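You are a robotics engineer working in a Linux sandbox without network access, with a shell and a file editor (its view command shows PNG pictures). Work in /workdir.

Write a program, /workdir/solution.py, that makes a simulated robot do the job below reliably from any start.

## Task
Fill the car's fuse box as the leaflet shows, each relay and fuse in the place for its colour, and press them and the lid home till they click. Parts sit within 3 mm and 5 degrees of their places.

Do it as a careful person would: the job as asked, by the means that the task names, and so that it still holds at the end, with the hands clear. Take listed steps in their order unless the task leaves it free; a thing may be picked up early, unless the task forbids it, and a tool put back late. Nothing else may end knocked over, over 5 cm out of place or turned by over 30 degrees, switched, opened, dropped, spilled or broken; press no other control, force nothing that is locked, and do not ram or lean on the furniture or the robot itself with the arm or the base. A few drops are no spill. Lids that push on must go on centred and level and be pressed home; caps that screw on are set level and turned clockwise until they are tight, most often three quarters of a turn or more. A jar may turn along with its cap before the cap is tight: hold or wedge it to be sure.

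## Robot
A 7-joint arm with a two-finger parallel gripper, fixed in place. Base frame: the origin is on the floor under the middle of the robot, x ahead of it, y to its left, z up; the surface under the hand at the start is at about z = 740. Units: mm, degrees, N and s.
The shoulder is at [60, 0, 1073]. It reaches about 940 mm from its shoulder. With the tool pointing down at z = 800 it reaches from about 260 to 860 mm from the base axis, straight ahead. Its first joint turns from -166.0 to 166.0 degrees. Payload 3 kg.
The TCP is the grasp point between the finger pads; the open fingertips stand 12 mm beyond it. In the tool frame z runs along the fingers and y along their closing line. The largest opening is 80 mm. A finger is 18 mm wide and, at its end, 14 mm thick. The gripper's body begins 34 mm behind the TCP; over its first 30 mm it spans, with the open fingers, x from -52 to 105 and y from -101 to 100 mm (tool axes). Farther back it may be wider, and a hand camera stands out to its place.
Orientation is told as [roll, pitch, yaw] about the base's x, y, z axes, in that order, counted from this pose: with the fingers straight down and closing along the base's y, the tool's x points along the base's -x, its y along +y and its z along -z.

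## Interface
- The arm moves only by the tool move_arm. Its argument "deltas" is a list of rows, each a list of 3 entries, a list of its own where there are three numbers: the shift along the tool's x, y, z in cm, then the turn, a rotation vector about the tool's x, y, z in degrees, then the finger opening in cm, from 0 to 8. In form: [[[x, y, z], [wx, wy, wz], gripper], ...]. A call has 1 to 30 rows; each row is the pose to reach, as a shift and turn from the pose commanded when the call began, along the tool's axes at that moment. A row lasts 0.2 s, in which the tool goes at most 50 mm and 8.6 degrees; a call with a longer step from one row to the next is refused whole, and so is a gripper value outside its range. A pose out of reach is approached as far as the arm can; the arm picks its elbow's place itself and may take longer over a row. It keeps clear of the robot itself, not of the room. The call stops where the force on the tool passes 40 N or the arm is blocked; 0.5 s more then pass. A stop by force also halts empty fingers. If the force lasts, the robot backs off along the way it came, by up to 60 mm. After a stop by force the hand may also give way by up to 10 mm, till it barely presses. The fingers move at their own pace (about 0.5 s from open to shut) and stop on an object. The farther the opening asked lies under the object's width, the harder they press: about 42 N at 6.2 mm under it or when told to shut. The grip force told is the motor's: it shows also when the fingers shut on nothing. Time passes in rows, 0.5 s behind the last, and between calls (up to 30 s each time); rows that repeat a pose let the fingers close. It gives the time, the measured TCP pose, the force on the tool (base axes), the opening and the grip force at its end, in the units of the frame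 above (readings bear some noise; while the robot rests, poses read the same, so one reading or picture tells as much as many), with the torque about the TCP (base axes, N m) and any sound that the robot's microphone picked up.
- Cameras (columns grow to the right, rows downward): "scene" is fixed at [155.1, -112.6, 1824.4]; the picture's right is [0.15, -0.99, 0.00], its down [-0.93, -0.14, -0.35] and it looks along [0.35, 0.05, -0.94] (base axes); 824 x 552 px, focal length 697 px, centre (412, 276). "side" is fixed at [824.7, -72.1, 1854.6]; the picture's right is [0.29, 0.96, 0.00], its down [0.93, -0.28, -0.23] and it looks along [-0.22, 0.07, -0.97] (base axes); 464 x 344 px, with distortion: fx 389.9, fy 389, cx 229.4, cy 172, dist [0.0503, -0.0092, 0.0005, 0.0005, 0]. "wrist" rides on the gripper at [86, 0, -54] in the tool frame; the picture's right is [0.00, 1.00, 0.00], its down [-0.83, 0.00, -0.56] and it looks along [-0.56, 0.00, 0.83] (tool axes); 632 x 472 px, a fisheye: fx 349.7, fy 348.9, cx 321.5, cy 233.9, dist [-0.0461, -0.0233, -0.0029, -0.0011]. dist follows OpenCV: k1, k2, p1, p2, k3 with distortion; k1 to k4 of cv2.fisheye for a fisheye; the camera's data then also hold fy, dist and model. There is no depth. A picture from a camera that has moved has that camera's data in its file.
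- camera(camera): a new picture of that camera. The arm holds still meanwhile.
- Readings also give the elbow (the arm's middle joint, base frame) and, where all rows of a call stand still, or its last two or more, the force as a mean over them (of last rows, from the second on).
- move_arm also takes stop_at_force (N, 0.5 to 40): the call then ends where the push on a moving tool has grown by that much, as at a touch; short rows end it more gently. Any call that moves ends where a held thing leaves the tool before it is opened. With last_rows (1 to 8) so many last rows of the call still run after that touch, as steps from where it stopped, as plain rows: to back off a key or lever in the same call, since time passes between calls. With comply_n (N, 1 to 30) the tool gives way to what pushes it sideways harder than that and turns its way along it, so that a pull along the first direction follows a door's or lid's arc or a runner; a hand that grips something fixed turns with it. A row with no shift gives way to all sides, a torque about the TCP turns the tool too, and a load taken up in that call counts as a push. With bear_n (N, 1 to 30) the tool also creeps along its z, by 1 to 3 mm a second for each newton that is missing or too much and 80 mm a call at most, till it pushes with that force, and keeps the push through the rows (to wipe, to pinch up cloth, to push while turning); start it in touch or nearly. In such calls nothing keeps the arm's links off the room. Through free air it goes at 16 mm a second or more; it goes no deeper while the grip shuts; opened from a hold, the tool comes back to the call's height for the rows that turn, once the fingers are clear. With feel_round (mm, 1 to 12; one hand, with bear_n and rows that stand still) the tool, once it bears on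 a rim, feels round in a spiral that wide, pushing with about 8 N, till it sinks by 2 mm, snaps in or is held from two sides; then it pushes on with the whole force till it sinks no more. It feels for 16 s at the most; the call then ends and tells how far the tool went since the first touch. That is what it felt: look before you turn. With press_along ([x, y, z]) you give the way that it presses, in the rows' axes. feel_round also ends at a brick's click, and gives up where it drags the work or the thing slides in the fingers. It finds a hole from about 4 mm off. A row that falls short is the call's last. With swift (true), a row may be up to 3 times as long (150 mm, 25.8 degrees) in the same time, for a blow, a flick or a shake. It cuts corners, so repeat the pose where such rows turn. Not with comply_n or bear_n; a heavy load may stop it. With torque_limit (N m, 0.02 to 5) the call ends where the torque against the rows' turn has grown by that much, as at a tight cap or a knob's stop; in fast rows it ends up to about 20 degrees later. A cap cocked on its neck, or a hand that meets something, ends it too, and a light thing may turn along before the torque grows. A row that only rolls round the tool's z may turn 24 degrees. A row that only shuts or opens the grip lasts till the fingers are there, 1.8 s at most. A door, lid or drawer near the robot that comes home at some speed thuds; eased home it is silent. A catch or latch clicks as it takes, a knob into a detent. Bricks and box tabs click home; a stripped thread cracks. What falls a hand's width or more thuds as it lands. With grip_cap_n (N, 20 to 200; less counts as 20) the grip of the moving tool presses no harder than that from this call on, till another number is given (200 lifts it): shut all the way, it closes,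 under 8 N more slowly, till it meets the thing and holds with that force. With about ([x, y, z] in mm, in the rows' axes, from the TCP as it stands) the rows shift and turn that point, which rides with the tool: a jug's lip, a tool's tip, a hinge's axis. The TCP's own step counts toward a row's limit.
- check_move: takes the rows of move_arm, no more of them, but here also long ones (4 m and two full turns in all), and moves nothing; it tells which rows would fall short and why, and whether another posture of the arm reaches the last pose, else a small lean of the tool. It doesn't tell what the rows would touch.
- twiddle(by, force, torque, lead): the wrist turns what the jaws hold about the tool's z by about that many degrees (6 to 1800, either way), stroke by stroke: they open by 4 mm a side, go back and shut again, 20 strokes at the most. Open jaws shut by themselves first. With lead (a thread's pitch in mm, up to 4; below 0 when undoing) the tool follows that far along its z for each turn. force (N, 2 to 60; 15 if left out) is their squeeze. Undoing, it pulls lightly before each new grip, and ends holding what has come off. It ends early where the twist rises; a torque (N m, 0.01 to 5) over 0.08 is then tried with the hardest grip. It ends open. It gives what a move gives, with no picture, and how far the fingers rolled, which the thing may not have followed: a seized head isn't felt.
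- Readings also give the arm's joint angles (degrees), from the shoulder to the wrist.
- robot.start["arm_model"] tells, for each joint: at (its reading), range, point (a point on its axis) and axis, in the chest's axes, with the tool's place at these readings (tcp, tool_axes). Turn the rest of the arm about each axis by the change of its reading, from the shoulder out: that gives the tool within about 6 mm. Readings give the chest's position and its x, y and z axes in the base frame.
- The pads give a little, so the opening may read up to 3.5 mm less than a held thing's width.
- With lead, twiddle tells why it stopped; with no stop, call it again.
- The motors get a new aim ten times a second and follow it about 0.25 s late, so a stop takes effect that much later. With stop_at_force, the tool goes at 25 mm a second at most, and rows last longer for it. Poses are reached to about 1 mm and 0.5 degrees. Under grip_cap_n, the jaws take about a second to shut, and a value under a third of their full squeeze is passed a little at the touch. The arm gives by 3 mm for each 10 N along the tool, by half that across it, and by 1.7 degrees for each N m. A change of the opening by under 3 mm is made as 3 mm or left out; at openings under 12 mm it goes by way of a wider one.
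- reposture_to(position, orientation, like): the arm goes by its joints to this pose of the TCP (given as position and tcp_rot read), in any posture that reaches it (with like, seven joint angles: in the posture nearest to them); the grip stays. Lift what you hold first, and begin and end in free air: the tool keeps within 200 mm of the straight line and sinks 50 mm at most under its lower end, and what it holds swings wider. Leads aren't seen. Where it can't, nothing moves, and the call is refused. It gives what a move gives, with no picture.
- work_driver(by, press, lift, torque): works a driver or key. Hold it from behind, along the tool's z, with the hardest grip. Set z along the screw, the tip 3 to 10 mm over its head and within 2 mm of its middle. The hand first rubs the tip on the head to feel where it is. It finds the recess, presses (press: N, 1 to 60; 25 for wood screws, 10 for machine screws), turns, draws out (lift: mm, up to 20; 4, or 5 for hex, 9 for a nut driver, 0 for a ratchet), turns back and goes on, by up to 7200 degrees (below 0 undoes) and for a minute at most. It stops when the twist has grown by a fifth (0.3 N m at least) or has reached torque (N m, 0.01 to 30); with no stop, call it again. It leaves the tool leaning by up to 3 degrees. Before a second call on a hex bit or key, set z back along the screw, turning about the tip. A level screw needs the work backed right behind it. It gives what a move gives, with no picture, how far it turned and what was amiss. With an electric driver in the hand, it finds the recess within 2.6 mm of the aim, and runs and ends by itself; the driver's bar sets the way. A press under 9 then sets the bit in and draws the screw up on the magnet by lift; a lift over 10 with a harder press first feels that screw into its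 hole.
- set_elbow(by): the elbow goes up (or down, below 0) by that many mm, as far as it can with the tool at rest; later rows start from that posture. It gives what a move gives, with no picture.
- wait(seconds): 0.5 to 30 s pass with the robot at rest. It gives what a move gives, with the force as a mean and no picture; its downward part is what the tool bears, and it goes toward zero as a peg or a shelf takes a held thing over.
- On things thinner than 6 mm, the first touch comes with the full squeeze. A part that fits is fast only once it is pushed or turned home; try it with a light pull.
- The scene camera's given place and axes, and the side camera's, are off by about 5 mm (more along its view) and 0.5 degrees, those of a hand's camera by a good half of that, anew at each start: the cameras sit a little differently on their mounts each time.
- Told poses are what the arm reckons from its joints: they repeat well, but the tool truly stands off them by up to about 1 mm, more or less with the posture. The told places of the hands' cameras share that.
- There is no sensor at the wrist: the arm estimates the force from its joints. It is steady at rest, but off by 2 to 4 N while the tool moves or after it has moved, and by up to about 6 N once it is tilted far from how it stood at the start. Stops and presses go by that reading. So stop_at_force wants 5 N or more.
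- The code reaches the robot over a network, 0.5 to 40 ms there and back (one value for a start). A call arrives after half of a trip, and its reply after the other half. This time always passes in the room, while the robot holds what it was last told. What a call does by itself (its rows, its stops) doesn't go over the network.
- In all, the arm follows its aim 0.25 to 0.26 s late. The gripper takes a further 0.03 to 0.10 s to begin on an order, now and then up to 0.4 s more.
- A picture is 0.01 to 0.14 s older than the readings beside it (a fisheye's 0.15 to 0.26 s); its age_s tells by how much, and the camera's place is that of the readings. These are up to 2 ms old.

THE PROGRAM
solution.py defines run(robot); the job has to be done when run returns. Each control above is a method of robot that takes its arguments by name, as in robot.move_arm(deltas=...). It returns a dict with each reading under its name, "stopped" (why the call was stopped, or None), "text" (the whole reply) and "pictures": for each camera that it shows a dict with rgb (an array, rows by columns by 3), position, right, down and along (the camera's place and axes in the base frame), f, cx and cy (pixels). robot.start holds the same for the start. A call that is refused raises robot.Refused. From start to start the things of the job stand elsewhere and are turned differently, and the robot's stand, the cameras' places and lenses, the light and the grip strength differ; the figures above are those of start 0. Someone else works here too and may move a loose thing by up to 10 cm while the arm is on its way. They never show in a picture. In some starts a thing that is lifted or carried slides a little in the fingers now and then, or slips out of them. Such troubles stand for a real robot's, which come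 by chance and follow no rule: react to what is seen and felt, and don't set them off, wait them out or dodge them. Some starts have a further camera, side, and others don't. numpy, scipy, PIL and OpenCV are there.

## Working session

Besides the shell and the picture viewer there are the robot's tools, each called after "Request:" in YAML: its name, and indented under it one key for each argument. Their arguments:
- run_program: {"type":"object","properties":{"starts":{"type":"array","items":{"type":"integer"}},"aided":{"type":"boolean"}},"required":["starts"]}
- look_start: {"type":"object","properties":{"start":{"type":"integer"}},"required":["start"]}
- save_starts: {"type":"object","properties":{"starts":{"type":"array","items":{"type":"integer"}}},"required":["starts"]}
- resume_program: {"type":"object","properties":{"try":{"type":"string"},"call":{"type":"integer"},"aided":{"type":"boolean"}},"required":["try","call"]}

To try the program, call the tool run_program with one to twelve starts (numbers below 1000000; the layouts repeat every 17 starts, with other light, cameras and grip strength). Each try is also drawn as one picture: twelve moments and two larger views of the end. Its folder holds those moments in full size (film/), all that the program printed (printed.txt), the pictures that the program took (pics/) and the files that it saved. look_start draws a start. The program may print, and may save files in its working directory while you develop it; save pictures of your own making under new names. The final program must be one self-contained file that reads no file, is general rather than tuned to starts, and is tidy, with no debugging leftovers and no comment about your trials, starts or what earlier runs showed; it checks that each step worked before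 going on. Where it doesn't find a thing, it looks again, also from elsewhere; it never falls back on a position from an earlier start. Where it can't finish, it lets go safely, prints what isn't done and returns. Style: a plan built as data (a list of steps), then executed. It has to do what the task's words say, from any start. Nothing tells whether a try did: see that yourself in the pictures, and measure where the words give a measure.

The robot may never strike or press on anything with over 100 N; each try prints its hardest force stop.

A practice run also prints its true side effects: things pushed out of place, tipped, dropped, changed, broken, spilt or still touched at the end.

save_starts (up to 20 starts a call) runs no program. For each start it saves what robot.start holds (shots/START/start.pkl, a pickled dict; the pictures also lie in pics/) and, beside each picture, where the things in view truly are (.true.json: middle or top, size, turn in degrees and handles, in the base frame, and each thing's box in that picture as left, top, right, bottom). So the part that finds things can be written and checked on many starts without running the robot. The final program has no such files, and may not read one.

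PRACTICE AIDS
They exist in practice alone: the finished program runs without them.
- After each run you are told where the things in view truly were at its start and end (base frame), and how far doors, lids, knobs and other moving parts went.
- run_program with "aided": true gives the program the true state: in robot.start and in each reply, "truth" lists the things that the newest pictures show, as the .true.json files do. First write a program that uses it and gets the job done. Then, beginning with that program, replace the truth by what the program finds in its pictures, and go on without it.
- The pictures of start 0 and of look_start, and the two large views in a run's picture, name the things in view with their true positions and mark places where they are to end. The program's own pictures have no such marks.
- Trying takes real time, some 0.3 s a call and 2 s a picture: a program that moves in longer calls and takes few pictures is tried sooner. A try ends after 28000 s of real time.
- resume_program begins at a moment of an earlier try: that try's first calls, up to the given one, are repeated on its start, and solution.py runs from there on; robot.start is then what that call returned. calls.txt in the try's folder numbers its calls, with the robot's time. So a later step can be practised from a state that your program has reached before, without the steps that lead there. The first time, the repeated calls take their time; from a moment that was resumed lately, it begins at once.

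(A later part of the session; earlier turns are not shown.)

```bash
cd /workdir; ls runs | tail -8; cat dev/sum.sh dev/lg.sh dev/hooks.py dev/d.py dev/build.py dev/sheet.py dev/ed.py
```

```text
029_start4
030_start21
030_start38
030_start4
031_start17
031_start18
031_start19
031_start20
#!/bin/bash
for f in /workdir/runs/$1/log.txt; do echo "--- $(basename $(dirname $f)) views $(grep -c '^view' $f) elbow-calls $(grep -c '^elbow' $f) drags $(grep -c '^drag' $f) lays $(grep -c '^lay' $f)"; awk '/^view/{v=$2} /^!!!!!|^reach|^put down/{print v": "$0}' $f | sed 's/  */ /g; s/!!!!! //' | cut -c1-${2:-110} | head -${3:-14}; done
#!/bin/bash
# lg.sh run fromview toview [exclude-regex] [width]
awk -v a=$2 -v b=$3 '/^view/{v=$2} v>=a && v<=b {print}' /workdir/runs/$1/log.txt | grep -v "${4:-^zzz}" | sed 's/  */ /g; s/array(//g' | cut -c1-${5:-130}
import sys,pickle; sys.path.insert(0,'/workdir/dev')
import sol
from sol import *
VIEWS=[]
_look=Scene.look
def look(self):
    v=_look(self); P=lambda p:None if p is None else (p.p,p.R)
    n=len(VIEWS); VIEWS.append(n)
    log('view',n,self.arm.pose.p,np.array(hand_angles(self.arm.pose.R)).round(),'t',self.arm.reading['t'],'elbow',round(self.arm.elbow_drift),'q',np.round(self.arm.reading['joint angles']).astype(int),posture(self.arm.pose).angles[2:].round())
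    pickle.dump(dict(pic=dict(rgb=cv2.imencode('.png',v.rgb)[1],position=v.told.p,right=v.told.R[:,0],down=v.told.R[:,1],along=v.told.R[:,2],f=v.focal[0],fy=v.focal[1],cx=v.centre[0],cy=v.centre[1],dist=v.fisheye,model='fisheye'),
        truth=self.arm.robot.truth,hand=P(v.hand),opening=v.opening,mount=P(self.mount),wood=self.wood,held=self.held and self.held.name,in_hand=P(self.in_hand),
        things={k:P(t.pose) for k,t in self.things.items()},parts=[(p.name,P(p.pose)) for p in self.parts]),open(f'view{n:03d}.pkl','wb'))
    return v
Scene.look=look
def allparts(): return [Part(RELAY,c) for c in 'white black blue black green'.split()]+[Part(FUSE,c) for c in 'blue orange yellow green yellow red green orange'.split()]
_survey=Scene.survey
def survey(self):
    _survey(self); P=lambda p:None if p is None else (p.p,p.R)
    pickle.dump((self.around,[({'box':'fuse box'}.get(k,k),)+P(t.pose) for k,t in self.things.items()],[(p.name,p.pose.p,p.pose.R,p.score,0) for p in self.parts if p.pose]),open(f'world{len(VIEWS):03d}.pkl','wb'))
Scene.survey=survey

class Proxy:
    def __init__(s,r): s.r=r; s.truth=None
    def __getattr__(s,k): return getattr(s.r,k)
    def camera(s,**k):
        o=s.r.camera(**k); s.truth=o.get('truth'); return o
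def run(robot): sol.run(Proxy(robot))
exec(open('/workdir/dev/mode.py').read())
import sys,pickle,time; sys.path.insert(0,'/workdir/dev')
import numpy as np, cv2
np.set_printoptions(precision=2,suppress=True,linewidth=170)
def load(i): return pickle.load(open(f'/workdir/data/{i}.pkl','rb'))
def tr(D,n): return [t for t in D['truth'] if n in t['name']]
def save(p,im,gamma=1):
    im=np.asarray(im)
    if im.dtype!=np.uint8: im=np.clip(im,0,255).astype(np.uint8)
    if gamma!=1: im=(255*(im/255.)**gamma).astype(np.uint8)
    cv2.imwrite('/workdir/v/'+p,np.ascontiguousarray(im[...,::-1]) if im.ndim==3 else im)
def grid(ims,n):
    ims=list(ims)
    while len(ims)%n: ims.append(ims[0]*0)
    return np.vstack([np.hstack(ims[i:i+n]) for i in range(0,len(ims),n)])
from sol import *
def hand_of(v): return Pose(np.array(v['position'],float),Rotation.from_euler('xyz',v['tcp_rot'],degrees=True).as_matrix()@FINGERS_DOWN)
def crop(view,P,half=32,n=160):
    "virtual pinhole crop centred on P"
    d=unit(P-view.camera.p); r=unit(np.cross(d,-view.camera.R[:,1])*-1); r=unit(-view.camera.R[:,0]-d*dot(-view.camera.R[:,0],d)); dn=np.cross(d,r)
    a=(np.arange(n)+.5)/n*2*half-half
    pts=P+a[None,:,None]*r+a[:,None,None]*dn
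    im=cv2.remap(view.rgb,view.project(pts).astype(np.float32),None,cv2.INTER_CUBIC)
    def to(Q):
        q=Q-view.camera.p; q=q*(dot(P-view.camera.p,d)/dot(q,d))[...,None]+view.camera.p-P
        return np.stack([dot(q,r),dot(q,dn)],-1)/(2*half)*n+n/2-.5
    return im,to
def orth(view,pose,z,w,h,res):
    a=(np.arange(int(w/res))+.5)*res-w/2; b=-((np.arange(int(h/res))+.5)*res-h/2)
    P=np.stack(np.broadcast_arrays(a[None,:],b[:,None],z),-1).astype(float)
    return cv2.remap(view.rgb,view.project(pose.apply(P)).astype(np.float32),None,cv2.INTER_CUBIC)
def tpose(t): return flat_pose(t['centre'][0],t['centre'][1],t['yaw'])
def wviews(D,tags=('survey','close','away','start')):
    out=[]
    for v in D['views']:
        t=v['tag'] if isinstance(v['tag'],str) else v['tag'][0]
        if v['name']=='wrist' and t in tags:
            w=View(v['pic'],hand_of(v),v['opening']); w.tag=v['tag']; w.kind=t; out.append(w)
    return out
NO=Pose(np.zeros(3),np.eye(3))
def draw(im,view,shape,pose,col=(255,0,255),k=1,to=None):
    vis=shape.visible(pose.inverse().apply(view.camera.p)); P=pose.apply(shape.points[vis])
    for u in (to(P) if to else (view.project(P)+.5)*k-.5): cv2.circle(im,(int(u[0]*16),int(u[1]*16)),12,col,-1,cv2.LINE_AA,4)
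def face_fit(shape,blocks,items,span=1.5):
    "items: (pose,view). per-face offsets"
    rows=[];rhs=[];W=[]; n=len(blocks)*6
    for pose,view in items:
        m=match_edges(shape,pose,view,span)
        if not m: continue
        base=m.misses(pose); J=np.zeros((len(base),n))
        for f in range(2):
            nrm=shape.faces[m.index,f].copy(); own=shape.owner[m.index]
            flat=np.array([blocks[o][0][2]==blocks[o][1][2] for o in own])
            if f==0:
                t=shape.tangents[m.index]; side=np.cross(t,UP); c=np.array([(blocks[o][0]+blocks[o][1])/2 for o in own])
                side*=np.sign(dot(side,m.points-c))[:,None]; nrm[flat]=side[flat]
            ax=np.abs(nrm).argmax(1); sg=nrm[np.arange(len(ax)),ax]>0
            d=dot(view.project(pose.apply(m.points+.1*np.abs(nrm)))-m.targets,m.normals)-base
            J[np.arange(len(ax)),own*6+sg*3+ax]+=d/.1
        rows.append(J); rhs.append(base); W.append(m.clarity**2)
    J=np.vstack(rows); b=np.concatenate(rhs); w0=np.concatenate(W); x=np.zeros(n)
    for it in range(6):
        w=w0/(1+((b+J@x)/1.2)**2)**2; H=(J.T*w)@J; x=-np.linalg.solve(H+np.eye(n)*3,(J.T*w)@b)
    for k,(lo,hi) in enumerate(blocks):
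        l,h=lo+x[6*k:6*k+3],hi+x[6*k+3:6*k+6]; print(k,'size',h-l,'mid',((l+h)/2)[:2],'z',round(l[2],2),round(h[2],2),'n',np.diag(H)[6*k:6*k+6].astype(int))
def calibrated(i,tags=('survey','close','away','start')):
    D=load(i); V=wviews(D,tags); m=Pose(*pickle.load(open('/workdir/data/mounts.pkl','rb'))[i])
    for v in V: v.camera=v.told@m
    th=[Thing(n,s,tpose(tr(D,n)[0])) for n,s in (('fuse box',BOX),('fuse stand',FUSE_STAND),('relay stand',RELAY_STAND)) if tr(D,n)]
    return D,V,th
def tparts(D):
    out=[]
    for t in D['truth']:
        if t['name'].endswith(('fuse','relay')) and not any(o['name']==t['name'] and norm(np.array(o['centre'])-t['centre'])<12 for o in out): out.append(t)
    return out
def woodof(V,box):
    rng=np.random.default_rng(0); G=np.c_[box[:2]+rng.uniform(-300,300,(600,2)),np.full(600,740)]
    cols=[]
    for v in V:
        u=v.project(G); ok=sample(v.clear,u)>0; cols.append(sample(v.smooth,u)[ok])
    return np.median(np.vstack(cols),0)
def kind_of(t): return FUSE if t['name'].endswith('fuse') else RELAY
def bbox_centre(kind,pose): return pose.apply([0,0,(kind.half[2]-kind.tip)/2])
def tile(view,kind,pose,txt='',n=140):
    im,to=crop(view,pose.p,n=n); im=(255*(im/255.)**.7).astype(np.uint8); draw(im,view,kind.shape,pose,to=to,col=(0,255,255)); cv2.putText(im,txt,(2,11),0,.38,(255,255,255),1); return im
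def world(i):
    S,T,P=pickle.load(open(f'/workdir/data/w{i}.pkl','rb')); sh={'fuse box':BOX,'fuse stand':FUSE_STAND,'relay stand':RELAY_STAND,'lid':LID}
    return S,[Thing(n,sh[n],Pose(p,R)) for n,p,R in T],[Part(FUSE if n.endswith('fuse') else RELAY,n.split()[0],Pose(p,R),sc) for n,p,R,sc,_ in P]
def describe(g,part):
    if g is None: return 'NONE'
    if isinstance(g,Drag): return f'D c{g.cost:.1f} {g.shift[:2].round()} p{hand_angles(g.hand.R)[1]:.0f}'
    y,p,r=hand_angles(g.hand.R); c=part.pose.R.T@g.hand.R[:,1]; k=np.abs(c).argmax()
    return f"{'xyz'[k]} c{g.cost:.1f} sk{np.degrees(np.arccos(min(1,abs(c[k])))):.0f} p{p:.0f} r{r:.0f} gap{(g.opening-g.width)/2:.0f}"
def rview(run,n):
    import glob
    r=pickle.load(open(glob.glob(f'/workdir/runs/{run}/view{n:03d}.pkl')[0],'rb')); r['pic']['rgb']=cv2.imdecode(r['pic']['rgb'],1)
    v=View(r['pic'],Pose(*r['hand']),r['opening']); v.camera=v.told@Pose(*r['mount']); v.r=r
    sh={n:s for n,s,_ in FIXTURES+[("lid",LID,0)]}; v.things=[Thing(k,sh[k],Pose(*p)) for k,p in r['things'].items()]; v.held=r['held']; v.in_hand=r['in_hand'] and Pose(*r['in_hand']); v.wood=r['wood']
    v.parts=[Part(FUSE if n.endswith('fuse') else RELAY,n.split()[0],Pose(*p)) for n,p in r['parts'] if p]
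    return v
def nviews(run):
    import glob
    return len(glob.glob(f'/workdir/runs/{run}/view*.pkl'))
def rworld(run,k=0):
    import glob
    f=sorted(glob.glob(f'/workdir/runs/{run}/world*.pkl'))[k]; S,T,P=pickle.load(open(f,'rb')); n=int(f[-7:-4])
    sh={'fuse box':BOX,'fuse stand':FUSE_STAND,'relay stand':RELAY_STAND,'lid':LID}
    return S,[Thing(a,sh[a],Pose(p,R)) for a,p,R in T],[Part(FUSE if a.endswith('fuse') else RELAY,a.split()[0],Pose(p,R),sc) for a,p,R,sc,_ in P],n
def survey_views(run,k=0,count=11):
    S,T,P,n=rworld(run,k); nx=rview(run,n); V=[rview(run,j) for j in range(max(0,n-count),n)]
    for v in V: v.camera=v.told@Pose(*nx.r['mount'])
    return S,T,P,V,nx.wood
import glob,sys,os,ast,re
os.chdir('/workdir')
parts=[open(f).read().strip('\n') for f in sorted(glob.glob('src/*.py'))]
txt=parts[0]+'\n\n'+'\n\n\n'.join(parts[1:])+'\n'
LOG='''
def log(*items):
    print(*[round(float(x), 2) if isinstance(x, (float, np.floating)) else x for x in items], file=LOG, flush=True)
LOG = open("log.txt", "a")
np.set_printoptions(precision=2, suppress=True, linewidth=200, legacy="1.25")
'''
open('dev/sol.py','w').write(txt+LOG)
drop=set()
for node in ast.walk(ast.parse(txt)):
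    if isinstance(node,ast.Expr) and isinstance(node.value,ast.Call) and getattr(node.value.func,'id','')=='log':
        drop|=set(range(node.lineno,node.end_lineno+1))
final=''.join(l for k,l in enumerate(txt.splitlines(True),1) if k not in drop and not l.rstrip().endswith('# dev'))
compile(final,'final','exec'); open('dev/final.py','w').write(final)
if sys.argv[1:]==['final']: open('solution.py','w').write(final)
if sys.argv[1:]==['dev']: open('solution.py','w').write('import sys; sys.path.insert(0,"/workdir/dev")\nfrom hooks import run\n')
from d import *
ims=[]
for n in eval(sys.argv[2]):
    v=rview(sys.argv[1],n); im=(255*(v.rgb/255.)**.8).astype(np.uint8)
    if len(sys.argv)>3:
        for t in v.things: draw(im,v,t.shape,v.hand@v.in_hand if t.name==v.held else t.pose,(0,255,255))
        for t in v.parts: draw(im,v,t.shape,t.pose,(255,0,255))
    cv2.putText(im,str(n),(40,30),0,.8,(255,255,255),2); ims.append(cv2.resize(im,None,fx=.8,fy=.8,interpolation=cv2.INTER_AREA))
save('a.png',grid(ims,3))
import os; os.chdir('/workdir')
def sub(f,a,b,n=1):
    s=open(f).read(); assert s.count(a)>=1,(f,a); open(f,'w').write(s.replace(a,b,n))
def between(f,a,b,new):
    s=open(f).read(); i=s.index(a); j=s.index(b,i) if b else len(s); open(f,'w').write(s[:i]+new+s[j:])
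G,A,C,F,T,P,V,R,L,S,J=['src/'+n+'.py' for n in '10_geometry 20_arm 30_camera 40_fit 45_things 50_parts 55_survey 60_space 65_plans 70_scene 80_job'.split()]
```

```bash
cd /workdir; dev/sum.sh '031_*' 170 200 | head -150
```

```text
--- 031_start17 views 221 elbow-calls 27 drags 2 lays 13
19: chaos [538.6 71.9 845.3] [-0.2 -0.7 -0.4] 16.75
25: the white relay was not where it had been [530.5 105.4 971.3] [-1.5 -0.9 -0.8] -3.21
38: chaos [570.6 -29.3 846. ] [-0.8 -2.3 -1.3] -6.31
44: the blue relay was not where it had been [ 677.2 -90.3 1028.2] [-1.3 -1. 0.1] 14.17
56: chaos [440.3 315.8 853.1] [-1.5 -1. -1.1] -0.38
62: the black relay was not where it had been [450.5 193.6 980.8] [-1.4 -2. -0.9] 4.22
77: chaos [576. -60.7 845.3] [-0.8 -1.2 1.5] 46.15
79: the fingers missed the blue fuse [581.2 -53.5 806.5] [-0.3 -0.8 1.2] 12.85
85: the blue fuse was not where it had been [ 463.4 -72.1 1029.4] [-0.7 -0.5 0.1] -29.96
105: put down [431.3 304.2 754.4]
111: the green fuse was not where it had been [484.5 195.3 976.6] [0. 0. 0.3] 1.07
113: chaos [464.8 535.6 860.5] [-2.2 -2.3 -0.9] -7.48
121: the green fuse was not where it had been [539.1 500.5 890.2] [-0.2 -0.7 1. ] -10.65
130: the green fuse did not click [580.2 30.3 828.6] [-1.3 -1. -1.8] 9.22
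132: the green fuse did not click [581.8 30.9 828.8] [-0.7 -1. 0.1] 10.96
134: the green fuse did not click [581.8 29.9 827.4] [ 0. -0.6 0.1] 16.19
136: the green fuse did not click [581.3 30.3 828.1] [-1.2 -1.1 -1.5] 16.06
149: the green fuse did not click [579.9 30.6 830.4] [-1.2 -1.7 -0.3] 3.81
151: the green fuse did not click [581.5 30.4 830. ] [-0.1 -0.2 -1.5] 7.05
153: the green fuse did not click [580.9 32.3 835. ] [-1.2 -0.4 -1. ] 6.95
155: the green fuse did not click [580.4 29.6 831.2] [-0.6 -0.6 -0.3] 11.68
166: put down [428.8 306.4 763. ]
186: chaos [607.7 35.6 844.7] [-1.9 0.1 1.4] -0.75
192: the orange fuse was not where it had been [ 581.9 -82.8 1028.4] [ 0.8 -2.2 0.1] -0.18
204: chaos [479.6 426.7 849.9] [-0.3 -2. -0.5] 45.76
210: the green fuse was not where it had been [419.2 321.2 977.7] [-0.3 -0.7 -1.9] 15.54
--- 031_start18 views 360 elbow-calls 37 drags 0 lays 9
23: chaos [486.9 379.5 844.9] [1.5 0.3 0.5] 39.34
25: the arm stopped on its way (stopped in row 5: the held thing left the tool; the commanded pose is now the measured one) [487.4 381.5 838.6] [ 1.6 1.1 -1.3] 35.56
34: chaos [416.7 366.1 845.6] [2. 0.1 0.3] 25.78
40: the blue relay was not where it had been [ 507.2 444.9 1029. ] [ 0.3 0.8 -2.2] 29.19
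82: the arm stopped on its way (stopped in row 6: the held thing left the tool; the commanded pose is now the measured one) [189.7 420.7 845.3] [ 1.9 -0.1 -1.1] -18.38
82: put down [ 81. 559.6 754.3]
88: the yellow fuse was not where it had been [ 92.4 594.6 952.1] [ 1.2 -0.1 -1.1] -8.11
91: the arm stopped on its way (stopped in row 5: the held thing left the tool; the commanded pose is now the measured one) [145.3 373.6 817.3] [ 1.6 1.2 -1. ] -13.23
91: put down [ 95.3 538.8 754.4]
97: the yellow fuse was not where it had been [108.2 670.6 951.9] [ 1.3 0.3 -1.2] -5.96
106: chaos [160.1 340.4 849.8] [ 1. 2.1 -0.5] 8.48
115: the arm stopped on its way (stopped in row 11: the held thing left the tool; the commanded pose is now the measured one) [325.2 579.4 806.7] [ 1.6 1.9 -0.2] -9.12
115: put down [ 95.4 558.9 754.8]
121: the green fuse is not near its last place [122.7 689.1 952.9] [ 0.5 1. -0.3] -28.77
134: chaos [463.1 351.3 845.4] [-0.8 1.4 -1.8] 22.17
141: the green fuse is not near its last place [548.2 459.4 922.1] [ 0. -0.2 -1.9] -11.87
152: no green fuse is to be seen [ 295.2 589.8 1029.6] [-0.2 2.6 -1.1] -13.52
163: no green fuse is to be seen [ 294.3 590.1 1029.8] [ 0.1 0.6 -1.9] 4.54
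174: no green fuse is to be seen [ 295. 589.6 1029.9] [ 2. 1.1 -0.6] 1.73
185: no green fuse is to be seen [ 294.6 589.9 1029.7] [ 0.3 0.7 -1.1] -0.87
196: no green fuse is to be seen [ 295.2 589.9 1030. ] [ 0.8 0.1 -0.9] -5.25
207: no green fuse is to be seen [ 294.9 590.3 1029.9] [-0.1 1.7 -1.4] -7.8
218: no green fuse is to be seen [ 295.6 590.4 1030.1] [-0.4 2. -0.8] -10.09
236: no green fuse is to be seen [574.3 411. 841.7] [ 0.2 0.3 -1.6] -46.49
247: no green fuse is to be seen [ 700.8 260.6 1030.9] [-0.5 0.8 -0.6] 33.11
258: no green fuse is to be seen [ 701.3 260.1 1030.7] [-0.6 0. -1. ] 33.63
269: no green fuse is to be seen [ 701.2 260.3 1031.2] [-0.1 -0.7 -2.5] 35.67
280: no green fuse is to be seen [ 701.4 261. 1030.9] [-0.5 -1.4 -1.6] 40.36
291: no green fuse is to be seen [ 702.2 261.4 1030.8] [0.5 0.5 0.5] 41.45
302: no green fuse is to be seen [ 701.7 261.5 1030.5] [-0.1 1. -0.1] 49.33
313: no green fuse is to be seen [ 702. 261.5 1031.2] [ 0.7 1.5 -1.7] 25.0
324: no green fuse is to be seen [ 701.7 262. 1030.9] [-1.3 0.9 -1. ] 26.59
335: no green fuse is to be seen [ 701.9 261.8 1030.6] [-1.2 0.2 -2.3] 25.79
346: no green fuse is to be seen [ 702.2 262.6 1030.9] [ 0.8 -0.7 -0.8] 25.23
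--- 031_start19 views 442 elbow-calls 56 drags 2 lays 11
12: the arm stopped on its way (stopped in row 4: the held thing left the tool; the commanded pose is now the measured one) [816.6 275. 838.4] [0.4 0.2 0.4] -11.91
25: the arm stopped on its way (stopped in row 5: the held thing left the tool; the commanded pose is now the measured one) [815.8 274.8 842. ] [-1.7 0.3 1.1] 2.49
42: chaos [294. 345.7 860.1] [-0.3 -1.5 0.4] 0.32
58: chaos [565.2 418.4 847. ] [0.6 1. 1.1] 38.26
64: the blue relay was not where it had been [ 473.8 513.4 1005.5] [-0.3 -0.6 2.3] 41.87
82: chaos [519.3 335.8 845.3] [-0.3 0.5 1.4] 22.46
88: the green relay was not where it had been [ 621.5 396.3 1027.9] [1. 0.9 1.8] 10.1
97: chaos [525.3 510.6 849.7] [-2.2 -0.3 1. ] 52.77
103: the blue fuse was not where it had been [471.7 404. 978.3] [ 2. -0.9 3.1] -0.07
110: the blue fuse did not click [545.7 339.3 835.5] [1.7 0.2 1. ] -26.15
118: chaos [610.8 341.1 845.7] [-0.8 1.3 3.7] 49.49
124: the yellow fuse was not where it had been [728.6 401.2 971.6] [0.9 0.9 0.6] -10.16
137: the arm stopped on its way (stopped in row 5: the held thing left the tool; the commanded pose is now the measured one) [337.4 739.4 793.8] [0.8 1.1 1.2] -5.22
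137: put down [155.6 632.9 754.1]
143: the yellow fuse was not where it had been [ 17.4 640.5 950. ] [0. 1.1 1.2] 33.78
145: chaos [323.4 405.9 859.7] [0.4 1.6 0.7] -0.07
154: chaos [526.5 506.1 849.8] [-0.8 0.5 1.4] 46.85
163: chaos [422.3 557.4 850.1] [ 0.7 -0.1 1.5] 36.64
169: the green fuse was not where it had been [433.4 591.8 961.9] [1. 2. 0.5] -39.92
178: chaos [515. 458.6 850.2] [-0.4 1.4 0.8] 21.97
184: the orange fuse was not where it had been [495.9 486.6 954. ] [1.4 1.2 1.7] 27.54
195: the orange fuse is not near its last place [ 356.9 237.2 1044. ] [-1.1 -0.3 1.7] -18.58
207: no orange fuse is to be seen [ 755.8 286.5 1030.3] [-0.2 0.9 1.2] 19.74
218: no orange fuse is to be seen [ 745.9 276.6 1029.9] [-1.3 2.7 1.1] 16.76
229: no orange fuse is to be seen [ 746. 276.8 1030.3] [-0.1 1.8 0.7] 5.44
241: no orange fuse is to be seen [ 756.6 285.3 1030.4] [ 0.9 -0.6 1.5] -8.08
262: the orange fuse is not near its last place [ 768.9 245.2 1030.2] [1.9 1.9 1.5] 8.22
274: no orange fuse is to be seen [ 670.2 -114.9 1019. ] [-1.1 2.4 0.3] 21.08
285: no orange fuse is to be seen [ 746.1 277.7 1030.7] [-0.1 -0.7 2. ] 6.13
297: no orange fuse is to be seen [ 656.7 -126.4 1015.9] [0.8 1. 1.7] 9.53
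308: no orange fuse is to be seen [ 745.9 277.7 1030.1] [-0.8 2.1 0.8] 13.83
320: no orange fuse is to be seen [ 616.2 -199.2 1017.2] [1.2 2.1 1.5] 3.87
333: no orange fuse is to be seen [ 758.2 283.4 1030.1] [1.4 1.3 0.9] -5.4
346: no orange fuse is to be seen [ 758.2 283.6 1030.3] [ 0.6 1.8 -0.6] -7.5
358: no orange fuse is to be seen [ 667.5 -111.6 1022.3] [0.4 0.6 2.3] 18.07
370: no orange fuse is to be seen [ 717. -81.3 1015.7] [-0.6 1.7 1.3] 10.74
382: no orange fuse is to be seen [ 720.2 -74.1 1022.5] [-1.6 0.4 3.7] 10.44
393: no orange fuse is to be seen [ 746.9 278.9 1030.2] [2.2 1.4 1.3] 4.86
405: no orange fuse is to be seen [ 669.1 -112.2 1021.9] [-0.6 1.1 0.8] 13.95
417: no orange fuse is to be seen [ 671.6 -109.5 1022. ] [-0.3 0.9 1.3] 10.55
429: no orange fuse is to be seen [ 723.6 -77.7 1012.5] [0.4 1.2 2.6] 12.16
--- 031_start20 views 381 elbow-calls 92 drags 2 lays 10
36: chaos [ 531.6 -243.1 849.4] [-0.8 -1.5 -0.5] -15.41
52: chaos [ 322.6 -353.4 859.1] [ 0.4 -0.5 -0.7] 37.5
58: the blue fuse was not where it had been [ 206.3 -313.7 1024.2] [ 0.9 0.9 -1. ] -33.31
70: chaos [ 393.9 -367.9 849.7] [-0.5 -0.7 -0.4] 21.46
76: the orange fuse was not where it had been [ 280.7 -341.5 1024. ] [ 0.1 0.7 -1.2] -37.28
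85: chaos [ 368.6 -261.1 857.8] [ 1.1 -0.3 0.3] 13.13
91: the yellow fuse was not where it had been [ 296. -357.7 1023.5] [ 1. -0.6 0.5] -28.75
100: chaos [ 442.7 -166.5 847.3] [-0.2 -0.3 -0.4] 5.49
106: the green fuse was not where it had been [ 408.6 -280. 975.8] [ 0.9 -0.8 0.3] -48.36
121: chaos [ 621.5 -101.9 844.9] [ 0.5 -0.8 -0.3] 14.99
127: the red fuse was not where it had been [ 535.4 -189. 1027.4] [ 0. 0. -1.5] -3.57
133: chaos [ 641.8 -180.6 844.6] [-0.8 -2. -0.6] 16.19
140: the green fuse is not near its last place [ 678.3 -158.2 924.8] [ 0.5 -1.1 0. ] 17.18
151: no green fuse is to be seen [ 631. -367.7 1028.2] [ 0.1 0.6 -1.2] 44.26
162: no green fuse is to be seen [ 631.4 -367.5 1028.4] [-0.4 -0.5 0.8] 32.85
173: no green fuse is to be seen [ 631.4 -367.8 1028.2] [ 0. -0.1 -0.6] 44.84
184: no green fuse is to be seen [ 632.4 -367.3 1027.9] [-1.1 -0.3 -0.1] 33.21
195: no green fuse is to be seen [ 632.1 -367.6 1028.1] [ 0. -0.2 -0.6] 50.4
206: no green fuse is to be seen [ 632. -367.2 1028.3] [-0.4 -0.6 -1.1] 36.86
217: no green fuse is to be seen [ 632.7 -367. 1027.7] [-0.5 -1.3 -1.1] 47.93
228: no green fuse is to be seen [ 632.7 -368. 1028.1] [0.7 0. 1. ] 32.38
239: no green fuse is to be seen [ 632.9 -367.2 1027.9] [-0.4 0. -1.2] 52.89
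252: chaos [ 399.6 -214.2 859.5] [-0.2 -1.1 -0.2] 6.09
259: no green fuse is to be seen [ 581.7 -212.5 840.7] [ 1. -1.4 -0.3] -23.42
270: no green fuse is to be seen [ 632.8 -367.1 1028.1] [-0.3 -0.8 -0.5] 21.39
281: no green fuse is to be seen [ 633.1 -367.1 1028.1] [-0.1 -1.1 -1.4] 28.48
292: no green fuse is to be seen [ 633.7 -366.8 1027.8] [ 0.5 -0.8 -0.7] 41.56
303: no green fuse is to be seen [ 633.5 -367.1 1028.1] [-0.2 -0.4 0.3] 30.68
314: no green fuse is to be seen [ 633.6 -366.6 1027.9] [-1.2 -0.9 -0.2] 44.97
325: no green fuse is to be seen [ 634.5 -366.3 1028.5] [-0.2 -0.7 0.2] 46.52
336: no green fuse is to be seen [ 633.8 -366.6 1028.4] [-1. -0.9 -0.8] 44.6
347: no green fuse is to be seen [ 634.2 -365.9 1028.4] [-0.5 -1.2 0.8] 46.04
358: no green fuse is to be seen [ 634.8 -366.3 1028.1] [-0.2 -1.7 -1.1] 46.44
369: no green fuse is to be seen [ 635. -366.4 1028. ] [-0.1 -1.4 0.4] 44.62
```

```bash
cd /workdir; dev/lg.sh 031_start18 78 122 '^elbow\|^check' 150 | head -120
```

```text
view 78 [279.3 619. 858.6] [136. -0. 0.] t 949.6 elbow 3 q [ 72 34 -1 103 2 43 -66] [ 1. 43. -66.]
measure green fuse 2 0.67 [280.03 618.24 774.34] [ 0.26 -0.74 0.39] [-0. -0. 1.]
take green fuse 200.0 0.29 [135. 0. 0.] short 0.0 off [-0.13 0.56 0.71] width 29.0
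 width 28.4 [1.7 0.3 1. ]
view 79 [552.9 251.1 853.8] [-154. -0. -0.] t 966.6 elbow -11 q [ 22 21 5 127 -3 33 -177] [ 0. 33. -180.]
 held green fuse 0.7 [-0.9 1.11 12.65] [-1.33 1.11 3.79] [-0.06 -1.46 0.73] 0.09
view 80 [493.1 370.8 833.3] [-153. 1. 0.] t 971.2 elbow -20 q [ 32 25 8 124 -8 30 -161] [ -1. 30. -166.]
 box 0.7 [-0.16 0.17 0.11] [ 0.51 0.14 -0.06]
 held green fuse 0.7 [-0.2 1.19 11.83] [ 0.7 0.09 -0.82] [0.25 2.52 0.22] 0.0
insert green fuse [-153. 1. -0.] [493.1 370.78 808.44]
 push [-0.2 0.12 10.76] [ 0.5 -0.1 4.5]
 push [-0.3 -0.08 9.56] [ 0.6 -0.1 6.1]
 push [-0.1 -0.28 7.06] [2.2 1.5 4.2]
 push [-0.2 -0.28 6.66] [ 2.3 0.8 10. ]
 push [-0.3 -0.38 5.56] [ 1.4 0.4 12.4]
 push [-0. -0.28 4.86] [ 0.5 0. 15.1]
 push [-0.1 -0.38 4.36] [ 2.1 1. 18.1]
 push [-0.2 -0.58 -0.14] [ 3.3 2.1 14.5]
 press [-0.2 -0.58 -0.14] [ 3.3 2.1 14.5] 28.2 ['snap'] None
===== press the yellow fuse home
view 81 [360. 700.5 861.3] [-158. 0. 0.] t 998.8 elbow -20 q [ 60 54 10 68 -9 59 -131] [ 0. 59. -135.]
view 82 [363.8 709.1 828.5] [25. -0. 0.] t 1005.9 elbow 37 q [ 79 60 -19 63 20 60 33] [-0. 58. 42.]
measure yellow fuse 2 0.66 [367.54 702.66 744.87] [ 0.14 -0.19 0.21] [-1. 0. -0.]
take yellow fuse 20.0 1.1 [25. 0. 0.] short 0.0 off [-0.4 0.27 0. ] width 34.4
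 width 33.7 [1.1 0.3 0. ]
!!!!! the arm stopped on its way (stopped in row 6: the held thing left the tool; the commanded pose is now the measured one) [189.7 420.7 845.3] [ 1.
put down [ 81. 559.6 754.3]
view 83 [ 90.7 565.4 862.6] [62. 0. 0.] t 1047.8 elbow 6 q [ 90 21 -3 124 2 35 23] [ 0. 35. 24.]
view 84 [ 87.6 559.6 829.2] [178. 0. 0.] t 1052.8 elbow -41 q [ 69 26 17 125 -15 31 -81] [ -0. 30. -91.]
measure yellow fuse 2 0.21 [ 81.56 557.42 754.94] [-5.79 -2.13 8.6 ] [-0.77 -0.52 0.37]
view 85 [122. 561.3 952. ] [-178. 0. -0.] t 1055.9 elbow -23 q [ 62 12 22 123 -7 46 -94] [ -0. 46. -98.]
view 86 [ 61.4 535.8 952.5] [42. -0. 0.] t 1061.5 elbow -11 q [ 74 7 16 129 -3 44 50] [ 0. 44. 47.]
view 87 [112.9 441.6 976.3] [102. -15. 0.] t 1065.0 elbow 6 q [ 79 -14 4 155 14 26 -30] [ 11. 26. -29.]
view 88 [ 92.4 594.6 952.1] [-98. -0. 0.] t 1071.2 elbow -8 q [ 81 16 6 116 -2 48 -174] [ -0. 48. -175.]
search [('yellow fuse', [243., 373., 792.]), 0.75)]
!!!!! the yellow fuse was not where it had been [ 92.4 594.6 952.1] [ 1.2 -0.1 -1.1] -8.11
view 89 [239. 367.5 907.8] [-121. -0. 0.] t 1076.8 elbow -1 q [ 66 -6 -2 154 0 32 -175] [ 0. 32. -175.]
view 90 [247.3 368.7 875.7] [45. -0. 0.] t 1084.5 elbow 0 q [ 54 0 9 154 0 26 18] [ 0. 27. 18.]
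measure yellow fuse 2 0.7 [242.27 373.7 792.96] [-0.34 0.3 1.05] [-1. -0. -0.]
take yellow fuse 20.0 1.08 [44. 0. 0.] short 0.0 off [-0.01 0.34 0.19] width 34.4
 width 33.7 [ 1.5 -0.4 0.8]
view 91 [187.4 416.5 845.3] [45. -0. -0.] t 1101.2 elbow -11 q [ 60 8 13 150 -5 22 32] [-1. 22. 29.]
 held yellow fuse 0.8 [-0.57 6.33 8.3 ] [-0.82 -0.02 0.68] [-0.37 -1.21 0.18] 0.0
!!!!! the arm stopped on its way (stopped in row 5: the held thing left the tool; the commanded pose is now the measured one) [145.3 373.6 817.3] [ 1.
put down [ 95.3 538.8 754.4]
view 92 [ 92.1 545.8 862. ] [62. -0. -0.] t 1123.4 elbow -34 q [ 68 20 18 128 -11 34 33] [-0. 33. 25.]
view 93 [ 89.7 539.9 828.3] [176. 0. 0.] t 1129.2 elbow -65 q [ 58 26 28 128 -23 31 -73] [ 0. 29. -89.]
measure yellow fuse 2 0.21 [ 82.54 539.9 753.93] [-6.45 0.08 7.81] [-0.87 -0.36 0.33]
view 94 [124.8 540.6 951.8] [-178. -0. 0.] t 1133.4 elbow -13 q [ 67 9 16 127 -3 45 -96] [ 0. 45. -99.]
view 95 [ 63. 516.5 952. ] [42. -0. 0.] t 1139.1 elbow -6 q [ 75 4 14 133 -2 43 49] [-0. 43. 48.]
view 96 [114.4 421.3 976. ] [102. -15. 0.] t 1142.5 elbow 0 q [ 83 -18 0 158 11 26 -29] [ 11. 26. -29.]
view 97 [108.2 670.6 951.9] [-98. 0. -0.] t 1148.7 elbow -6 q [ 83 28 3 97 -2 55 -175] [ 0. 55. -176.]
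search [('yellow fuse', [149., 371., 793.]), 0.77)]
!!!!! the yellow fuse was not where it had been [108.2 670.6 951.9] [ 1.3 0.3 -1.2] -5.96
view 98 [142.2 369.5 908.6] [-168. 0. 0.] t 1154.5 elbow -5 q [ 81 -11 -4 160 -2 32 -113] [ -0. 32. -114.]
view 99 [124.3 394. 851.1] [137. 84. 0.] t 1159.2 elbow 11 q [104 41 -4 112 -36 105 -18] [-38. 106. -17.]
measure yellow fuse 2 0.72 [148.57 370.04 792.54] [-0. -0.9 -0.32] [-1. 0. -0.]
take yellow fuse 200.0 1.25 [137. 84. 0.] short 0.0 off [ 0.2 0.08 -0.44] width 29.0
 width 28.4 [ 3. -1. -0.3]
view 100 [618. 301.6 854.6] [-154. -6. 0.] t 1177.6 elbow -11 q [ 24 34 4 103 -3 50 -176] [ 0. 50. -178.]
 held yellow fuse 0.75 [-6.65 1.03 9.9 ] [-0.91 1.03 -0.38] [ 0.58 0.82 -0.07] 0.0
view 101 [518.4 383.8 829.7] [-154. -7. 1.] t 1182.8 elbow -16 q [ 34 32 6 111 -4 45 -164] [ 1. 45. -168.]
 box 0.6 [ 0.58 0.22 -1.39] [ 0.11 -1.18 -0.03]
 held yellow fuse 0.73 [-6.31 1.2 9.41] [ 0.34 0.16 -0.49] [ 0.24 -0.12 -0.04] 0.0
insert yellow fuse [-153. -7. 1.] [517.4 383.07 803.6 ]
 push [ 0.3 -0.47 10.6 ] [0.1 1.1 1. ]
 push [-0. 0.43 8. ] [-0.6 1.4 0.3]
 push [-0.1 0.13 6.9 ] [-1.9 0.2 5.1]
 push [-0. 0.43 6.1 ] [-1.7 1.2 6.9]
 push [-0. 0.13 5.1 ] [-0.8 0.6 10.6]
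 push [-0.2 0.23 4.6 ] [-2. -0.6 13.7]
 push [-0. 0.03 0.6 ] [1. 3.6 9.3]
 press [-0. 0.03 0.6 ] [1. 3.6 9.3] 28.4 ['snap'] None
===== press the red fuse home
view 102 [464.7 559.4 860.5] [-131. 0. 0.] t 1210.3 elbow -29 q [ 44 40 12 93 -10 48 -169] [ -0. 47. -175.]
view 103 [470.2 572.7 829. ] [127. 10. -0.] t 1214.8 elbow 33 q [ 66 47 -13 85 0 52 -70] [-12. 52. -63.]
measure red fuse 2 0.71 [468.56 564.32 745.5 ] [-0.13 -0.43 1.13] [-1. 0. -0.]
take red fuse 20.0 1.52 [127. 10. 0.] short 0.0 off [ 0.25 0.6 -0.08] width 38.53
 width 33.9 [ 1. 0.9 -1. ]
view 104 [146.3 373.5 846.1] [46. 10. 0.] t 1234.6 elbow 6 q [ 94 3 -18 153 12 33 20] [10. 32. 22.]
 held red fuse 0.8 [ 6.42 6.51 10.38] [6.1 0.17 1.69] [-1.49 -1.59 2.17] 0.15
lay red fuse 0.24 [48. 4. -1.] short 0.0
view 105 [139.7 384.1 910.4] [93. 0. 0.] t 1248.4 elbow -19 q [ 97 -10 -20 157 -6 32 -10] [ 0. 32. -15.]
view 106 [110.2 396. 855.8] [135. 84. -8.] t 1252.6 elbow 44 q [115 42 -14 111 -30 104 -14] [-36. 108. -9.]
measure red fuse 2 0.7 [139.29 375.89 793.85] [-1. -1.55 -0.56] [-1. -0. 0.]
take red fuse 200.0 0.89 [135. 78. -0.] short 0.0 off [ 0.63 0.43 -0.15] width 29.0
 width 28.4 [3.9 0. 1.2]
CHAOS drop red fuse [159.65 340.22 850. ]
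!!!!! chaos [160.1 340.4 849.8] [ 1. 2.1 -0.5] 8.48
view 107 [157.3 346. 911.6] [109. 0. 0.] t 1278.9 elbow -37 q [ 96 -16 -24 163 -12 33 -26] [ 0. 32. -34.]
view 108 [135.6 363.6 865.4] [135. 66. -0.] t 1282.4 elbow 33 q [112 25 -16 128 -30 85 -21] [-34. 88. -17.]
measure red fuse 2 0.75 [167.07 346.93 793.78] [ 7.55 7.15 -1.72] [-1. 0. -0.]
take red fuse 200.0 0.22 [46. 10. 0.] short 0.0 off [-0.64 -0.12 0.32] width 29.0
 width 28.2 [ 1. 1.7 -0.1]
view 109 [264.4 296.9 846.4] [-45. 10. -0.] t 1302.5 elbow -7 q [ 87 -2 -31 163 27 19 75] [30. 20. 73.]
 held red fuse 0.73 [-1.87 0.58 9.26] [-1.31 0.58 1.01] [-0.6 0.61 -0.23] 0.0
lay red fuse 0.09 [135. 9. -1.] short 0.0
view 110 [136.1 381.9 908.7] [133. 0. 0.] t 1321.4 elbow -11 q [ 89 -10 -11 158 -4 32 -52] [ -0. 32. -54.]
view 111 [116.6 401. 851.8] [135. 84. -0.] t 1325.6 elbow 29 q [110 42 -9 110 -32 105 -20] [-36. 108. -17.]
measure red fuse 2 0.73 [142.8 375.88 793.05] [ 1.81 -1.27 0. ] [-1. 0. -0.]
take red fuse 200.0 0.97 [135. 78. 0.] short 0.0 off [ 0.31 -0.18 -0.35] width 29.0
 width 28.4 [ 4.1 -0.3 0.1]
view 112 [376.7 411.5 855.1] [146. -12. -0.] t 1341.0 elbow 7 q [ 55 17 -4 132 24 35 -116] [ 22. 34. -114.]
 held red fuse 0.77 [-5.78 0.61 10.9 ] [-1.17 0.61 -0.16] [-0.4 -0.67 -0.5 ] 0.01
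view 113 [536.7 393.3 830. ] [-154. -12. -0.] t 1347.6 elbow 11 q [ 43 36 -4 102 7 54 -171] [ 3. 54. -169.]
 box 0.57 [ 0.25 0.29 -0.25] [ 0.38 -0.46 -0.03]
 held red fuse 0.72 [-5.56 1.28 9.92] [ 0.22 0.67 -0.99] [1.04 1.02 1.06] 0.02
insert red fuse [-154. -12. -0.] [536.5 391.58 805.23]
 push [-0.3 0.32 10.97] [0.3 0.1 0.5]
 push [-0.1 0.32 8.97] [-0.2 0.1 2.8]
 push [0.2 0.02 6.57] [0.8 1.1 2.9]
 push [ 0.3 -0.08 5.97] [1.4 1.2 5.3]
 push [ 0.3 -0.08 5.47] [0.7 0. 7.7]
 push [0.2 0.12 4.27] [-0.4 -1.2 11.1]
 push [-0. 0.12 4.07] [ 1.1 0.5 14.5]
 push [-0. 0.32 3.77] [ 0. -0.6 18.6]
 push [-0. 0.22 -0.33] [ 3.4 4. 12.3]
 press [-0. 0.22 -0.33] [ 3.4 4. 12.3] 28.4 ['snap'] None
===== press the green fuse home
view 114 [409.8 641.3 860.4] [-144. -0. -0.] t 1375.7 elbow 3 q [ 62 46 -1 80 1 54 -155] [ 0. 54. -155.]
```

```bash
cd /workdir; grep -n "left the tool" -B3 -A3 runs/031_start18/calls.txt | cut -c1-260 | head -50; head -5 runs/031_start18/calls.txt | cut -c1-200; ls runs/031_start18 | grep -v view
```

```text
1 0.9 s move_arm
2 1.0 s camera
3 3.3 s move_arm
4 4.0 s move_arm
5 4.0 s camera
calls.txt
film
film.png
log.txt
pics
printed.txt
solution.py
world011.pkl
world133.pkl
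world153.pkl
world164.pkl
world175.pkl
world186.pkl
world197.pkl
world208.pkl
world219.pkl
world230.pkl
world248.pkl
world259.pkl
world270.pkl
world281.pkl
world292.pkl
world303.pkl
world314.pkl
world325.pkl
world336.pkl
world347.pkl
world360.pkl
```

```bash
cd /workdir; dev/lg.sh 031_start19 10 30 '^elbow\|push' 170 | head -60; echo; dev/lg.sh 031_start19 135 138 '^elbow\|push' 170; echo;  dev/lg.sh 031_start18 114 121 '^elbow\|push' 170; dev/lg.sh 031_start18 23 27 '^elbow\|push' 170
```

```text
view 10 [ 341.4 635.7 1030.4] [ 8. -0. -0.] t 40.9 elbow 1 q [66 28 0 85 0 67 58] [-0. 67. 58.]
box 41.24 [0.72, 0.56]
found lid [816.49 275.51 747.65] 132.41 0.57
search [('white relay', [694., 116., 750.]), 0.68), ('black relay', [597., 233., 750.]), 0.66), ('blue relay', [698., 235., 774.]), 0.65), ('black relay', [763., 46., 750
view 11 [745.7 281.5 966. ] [ -5. -15. 0.] t 57.4 elbow 30 q [ 35 34 -14 90 1 43 28] [-10. 43. 35.]
view 12 [814.2 277.9 886.2] [133. 8. -0.] t 63.0 elbow -13 q [ 17 62 10 49 -18 67 -104] [ -8. 66. -108.]
check relay stand 547 0.58 [-0.03 -0.41 0. ] 0.03
check lid 477 0.52 [-0.06 -0.35 0. ] -0.08
lid 0.55 [816.34 275.18 748.14] [ 0. -0. 1.]
take lid 200.0 0.53 [132. 8. -0.] short 0.0 off [ 0.23 -0.36 -0.38] width 13.7
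 width 13.7 [-2. 0.4 3.2]
!!!!! the arm stopped on its way (stopped in row 4: the held thing left the tool; the commanded pose is now the measured one) [816.6 275. 838.4] [0.4 0.2 0.4] -11.91
view 13 [ 484. 71.7 1030.1] [10. -0. -0.] t 81.3 elbow 2 q [ 8 -17 1 144 0 54 0] [-0. 54. 0.]
view 14 [ 400.3 262.8 1030.1] [37. 0. 0.] t 84.1 elbow 25 q [ 24 -18 14 144 5 54 -4] [ 0. 54. 0.]
view 15 [ 237.5 391.4 1030.2] [66. 0. -0.] t 86.8 elbow 48 q [ 39 -19 26 144 10 54 -8] [-0. 54. 0.]
found box [577.29 398.73 740. ] 41.13 0.69
found fuse stand [387.01 644.19 740. ] 134.27 0.76
found relay stand [787.05 247.99 740. ] -47.67 0.77
view 16 [ 337.6 636.9 1029.9] [ 8. -0. 0.] t 91.7 elbow -44 q [ 46 30 26 85 -14 68 66] [-0. 67. 58.]
view 17 [ 372.9 596.4 1030.1] [73. 0. 0.] t 96.1 elbow -33 q [ 45 25 21 92 -10 65 -5] [ 0. 65. -11.]
view 18 [ 424.4 610.3 1030.2] [138. -0. 0.] t 99.5 elbow -50 q [ 38 35 29 79 -17 70 -70] [ 0. 69. -79.]
view 19 [ 433.6 664.1 1030.1] [-157. -0. -0.] t 104.0 elbow -34 q [ 47 47 25 57 -18 79 -135] [ 0. 78. -142.]
view 20 [ 810.2 223.4 1029.6] [159. 0. -0.] t 109.1 elbow -11 q [ 11 55 14 41 -11 85 -139] [ 0. 84. -142.]
view 21 [ 790.6 198.1 1030. ] [94. 0. 0.] t 112.6 elbow -2 q [ 14 43 2 60 -1 76 -78] [ -0. 77. -79.]
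view 22 [ 743. 224.1 1030. ] [29. 0. 0.] t 116.1 elbow 11 q [ 23 33 -7 77 4 70 -13] [ 0. 70. -11.]
view 23 [ 747.4 277.5 1030.4] [-36. 0. 0.] t 119.5 elbow 25 q [ 32 40 -15 68 10 74 54] [ 0. 73. 58.]
box 41.23 [0.72, 0.56]
found lid [816.25 275.17 747.64] 132.01 0.58
search [('white relay', [694., 116., 750.]), 0.67), ('black relay', [763., 46., 750.]), 0.58), ('blue relay', [698., 235., 774.]), 0.65), ('black relay', [597., 233., 750
view 24 [766.2 325.2 965.3] [-45. -15. -0.] t 132.7 elbow 36 q [ 41 48 -21 66 1 63 72] [-16. 64. 79.]
view 25 [807.8 285.3 883.7] [132. 32. 0.] t 140.0 elbow 2 q [ 27 56 -1 63 -36 57 -86] [-37. 58. -86.]
check relay stand 672 0.56 [ 0.49 -0.49 0. ] -0.17
check lid 366 0.59 [ 0.11 -0.29 0. ] -0.2
lid 0.59 [816.7 275.19 747.45] [ 0. -0.01 1. ]
take lid 200.0 1.04 [132. 32. -1.] short 0.0 off [ 0.06 0.41 -0.4 ] width 13.7
 width 13.7 [0.8 0.5 2.7]
!!!!! the arm stopped on its way (stopped in row 5: the held thing left the tool; the commanded pose is now the measured one) [815.8 274.8 842. ] [-1.7 0.3 1.1] 2.49
view 26 [ 484.1 71.8 1029.5] [10. 0. 0.] t 158.2 elbow -12 q [ 17 -17 -7 144 -2 54 2] [ 0. 54. -0.]
view 27 [ 400.3 261.8 1030. ] [38. 0. 0.] t 161.0 elbow 11 q [ 31 -18 6 144 2 54 -2] [ 0. 54. 0.]
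view 28 [ 237.2 391.3 1030. ] [66. 0. 0.] t 163.7 elbow 31 q [ 48 -18 17 144 6 54 -5] [-0. 54. -0.]
found box [577.35 399.04 740. ] 41.16 0.71
found fuse stand [387.11 644.58 740. ] 134.2 0.75
found relay stand [787.07 248.26 740. ] -47.6 0.78
view 29 [ 337.5 636.9 1029.5] [8. 0. 0.] t 168.8 elbow -29 q [52 29 18 85 -9 67 63] [ 0. 66. 58.]
view 30 [ 372.4 596.4 1029.7] [73. -0. -0.] t 172.1 elbow -43 q [ 40 26 27 92 -13 65 -3] [ -0. 64. -11.]

view 135 [585.4 373.9 829.4] [-138. -1. 0.] t 1378.4 elbow -21 q [ 28 36 8 105 -8 40 -181] [ -1. 40. -186.]
check box 300 0.5 [ 0.13 -0.08 0. ] -0.01
 box 0.73 [-0.23 0.08 0.08] [0.71 0.06 0.05]
 held green fuse 0.68 [-0.27 0.27 7.97] [ 1. 0.21 -0.59] [ 0.12 -0.29 -0.01] 0.0
insert green fuse [-138. -0. 0.] [586.06 373.47 804.2 ]
 press [-0.06 -0.27 0.7 ] [ 0.7 3.2 11.5] 28.3 ['snap'] None
===== press the yellow fuse home
view 136 [326.8 732.2 865.8] [-135. -0. 0.] t 1406.7 elbow -23 q [ 62 59 14 58 -13 64 -150] [ 0. 64. -155.]
view 137 [340.5 736.8 834.6] [133. -10. -0.] t 1411.0 elbow -7 q [ 65 60 4 61 7 55 -70] [ 11. 55. -71.]
check fuse stand 378 0.65 [-0.08 -0.33 0. ] 0.02
measure yellow fuse 2 0.57 [332.32 736.86 749.6 ] [-0.11 -0.32 0.98] [-0.96 0.29 -0.03]
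take yellow fuse 20.0 2.22 [133. -10. 0.] short 0.0 off [-0.57 -0.11 -0.71] width 34.72
 width 33.8 [ 0.4 -1.2 1.1]
!!!!! the arm stopped on its way (stopped in row 5: the held thing left the tool; the commanded pose is now the measured one) [337.4 739.4 793.8] [0.8 1.1 1.2] -5.22
put down [155.6 632.9 754.1]
view 138 [143.7 629.6 860.5] [-143. 0. 0.] t 1446.5 elbow -38 q [ 68 32 15 108 -12 42 -127] [ -0. 41. -134.]

view 114 [409.8 641.3 860.4] [-144. -0. -0.] t 1375.7 elbow 3 q [ 62 46 -1 80 1 54 -155] [ 0. 54. -155.]
view 115 [411.5 649.5 827.8] [40. 0. 0.] t 1384.0 elbow 22 q [68 52 -9 77 9 52 17] [ 0. 52. 22.]
check fuse stand 266 0.55 [-0.19 0.27 0. ] 0.03
measure green fuse 2 0.67 [414.66 645.29 744.95] [-0.21 -0.63 0.41] [-1. 0. -0.]
take green fuse 20.0 1.4 [39. 0. 0.] short 0.0 off [-0.22 0.11 -0.2 ] width 38.53
 width 33.7 [-0.5 0.7 0. ]
!!!!! the arm stopped on its way (stopped in row 11: the held thing left the tool; the commanded pose is now the measured one) [325.2 579.4 806.7] [ 1.6 1.9 -0.2] -9.12
put down [ 95.4 558.9 754.8]
view 116 [104.7 564.6 863.2] [61. 0. -0.] t 1419.7 elbow -1 q [ 85 21 0 124 0 35 25] [-0. 35. 25.]
view 117 [101.2 558.3 829.3] [176. 0. -0.] t 1424.6 elbow -44 q [ 66 26 18 125 -16 31 -80] [ -0. 30. -90.]
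measure green fuse 2 0.23 [ 92.92 560.07 762.86] [-8.82 1.64 15.81] [0.45 0.54 0.71]
view 118 [136.6 558.9 953.3] [-179. 0. 0.] t 1427.7 elbow -25 q [ 59 12 24 123 -7 46 -94] [ -0. 46. -98.]
view 119 [ 75.1 535.7 952.9] [41. -0. 0.] t 1433.3 elbow -12 q [ 71 7 17 129 -3 44 50] [-0. 44. 48.]
view 120 [124.4 440.1 976.9] [101. -15. 0.] t 1436.7 elbow 9 q [ 75 -14 6 155 15 26 -31] [ 11. 26. -29.]
view 121 [122.7 689.1 952.9] [-99. -0. 0.] t 1443.2 elbow -29 q [ 73 33 14 91 -9 58 -171] [ 0. 58. -176.]
search [('green fuse', None, 0.0)]
!!!!! the green fuse is not near its last place [122.7 689.1 952.9] [ 0.5 1. -0.3] -28.77
view 23 [674.3 86.7 828.1] [98. -0. 0.] t 204.4 elbow 49 q [ 26 34 -18 111 17 38 -101] [ -0. 37. -90.]
check relay stand 546 0.71 [-0.26 -0.96 0. ] -0.11
measure black relay 2 0.62 [674.95 87.33 750.46] [-0.42 -0.31 0.51] [-1. 0. 0.]
take black relay 200.0 0.1 [99. 0. 0.] short 0.0 off [0.25 0.47 0.7 ] width 28.0
 width 27.5 [ 1. 0.4 -0.7]
CHAOS drop black relay [486.59 380.2 845. ]
!!!!! chaos [486.9 379.5 844.9] [1.5 0.3 0.5] 39.34
view 24 [493.2 375.6 913.7] [-23. 0. -0.] t 232.8 elbow 42 q [ 67 18 -27 122 12 43 56] [ 0. 42. 64.]
view 25 [492.1 346.8 868.2] [-82. 66. -0.] t 237.0 elbow 26 q [ 36 25 -13 129 95 66 30] [92. 62. 30.]
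check box 922 0.62 [0.23 0.69 0. ] -0.16
measure black relay 2 0.66 [487.89 381.1 800.06] [1.01 2.16 2.06] [-1. 0. 0.]
take black relay 200.0 0.1 [91. 0. 0.] short 0.0 off [0.21 0.2 0.3 ] width 28.0
 width 27.5 [ 0.3 -0.5 1.1]
!!!!! the arm stopped on its way (stopped in row 5: the held thing left the tool; the commanded pose is now the measured one) [487.4 381.5 838.6] [ 1.6 1.1 -1.3] 35.56
view 26 [530.7 394.4 937.9] [-163. -15. 0.] t 260.6 elbow -3 q [ 37 27 2 98 5 68 -160] [ 6. 68. -161.]
view 27 [487.2 398.1 877.2] [91. 30. -0.] t 266.2 elbow 50 q [ 68 35 -22 100 -8 69 -39] [-21. 72. -31.]
check box 985 0.57 [-0.26 -0.8 0. ] 0.02
measure black relay 2 0.62 [488.28 379.57 800.43] [ 0.86 -1.84 2.43] [-1. 0. 0.]
take black relay 200.0 0.47 [ 91. -30. 0.] short 0.0 off [-0.03 0.83 0.01] width 28.0
 width 27.5 [ 1.7 -0.8 1.7]
```

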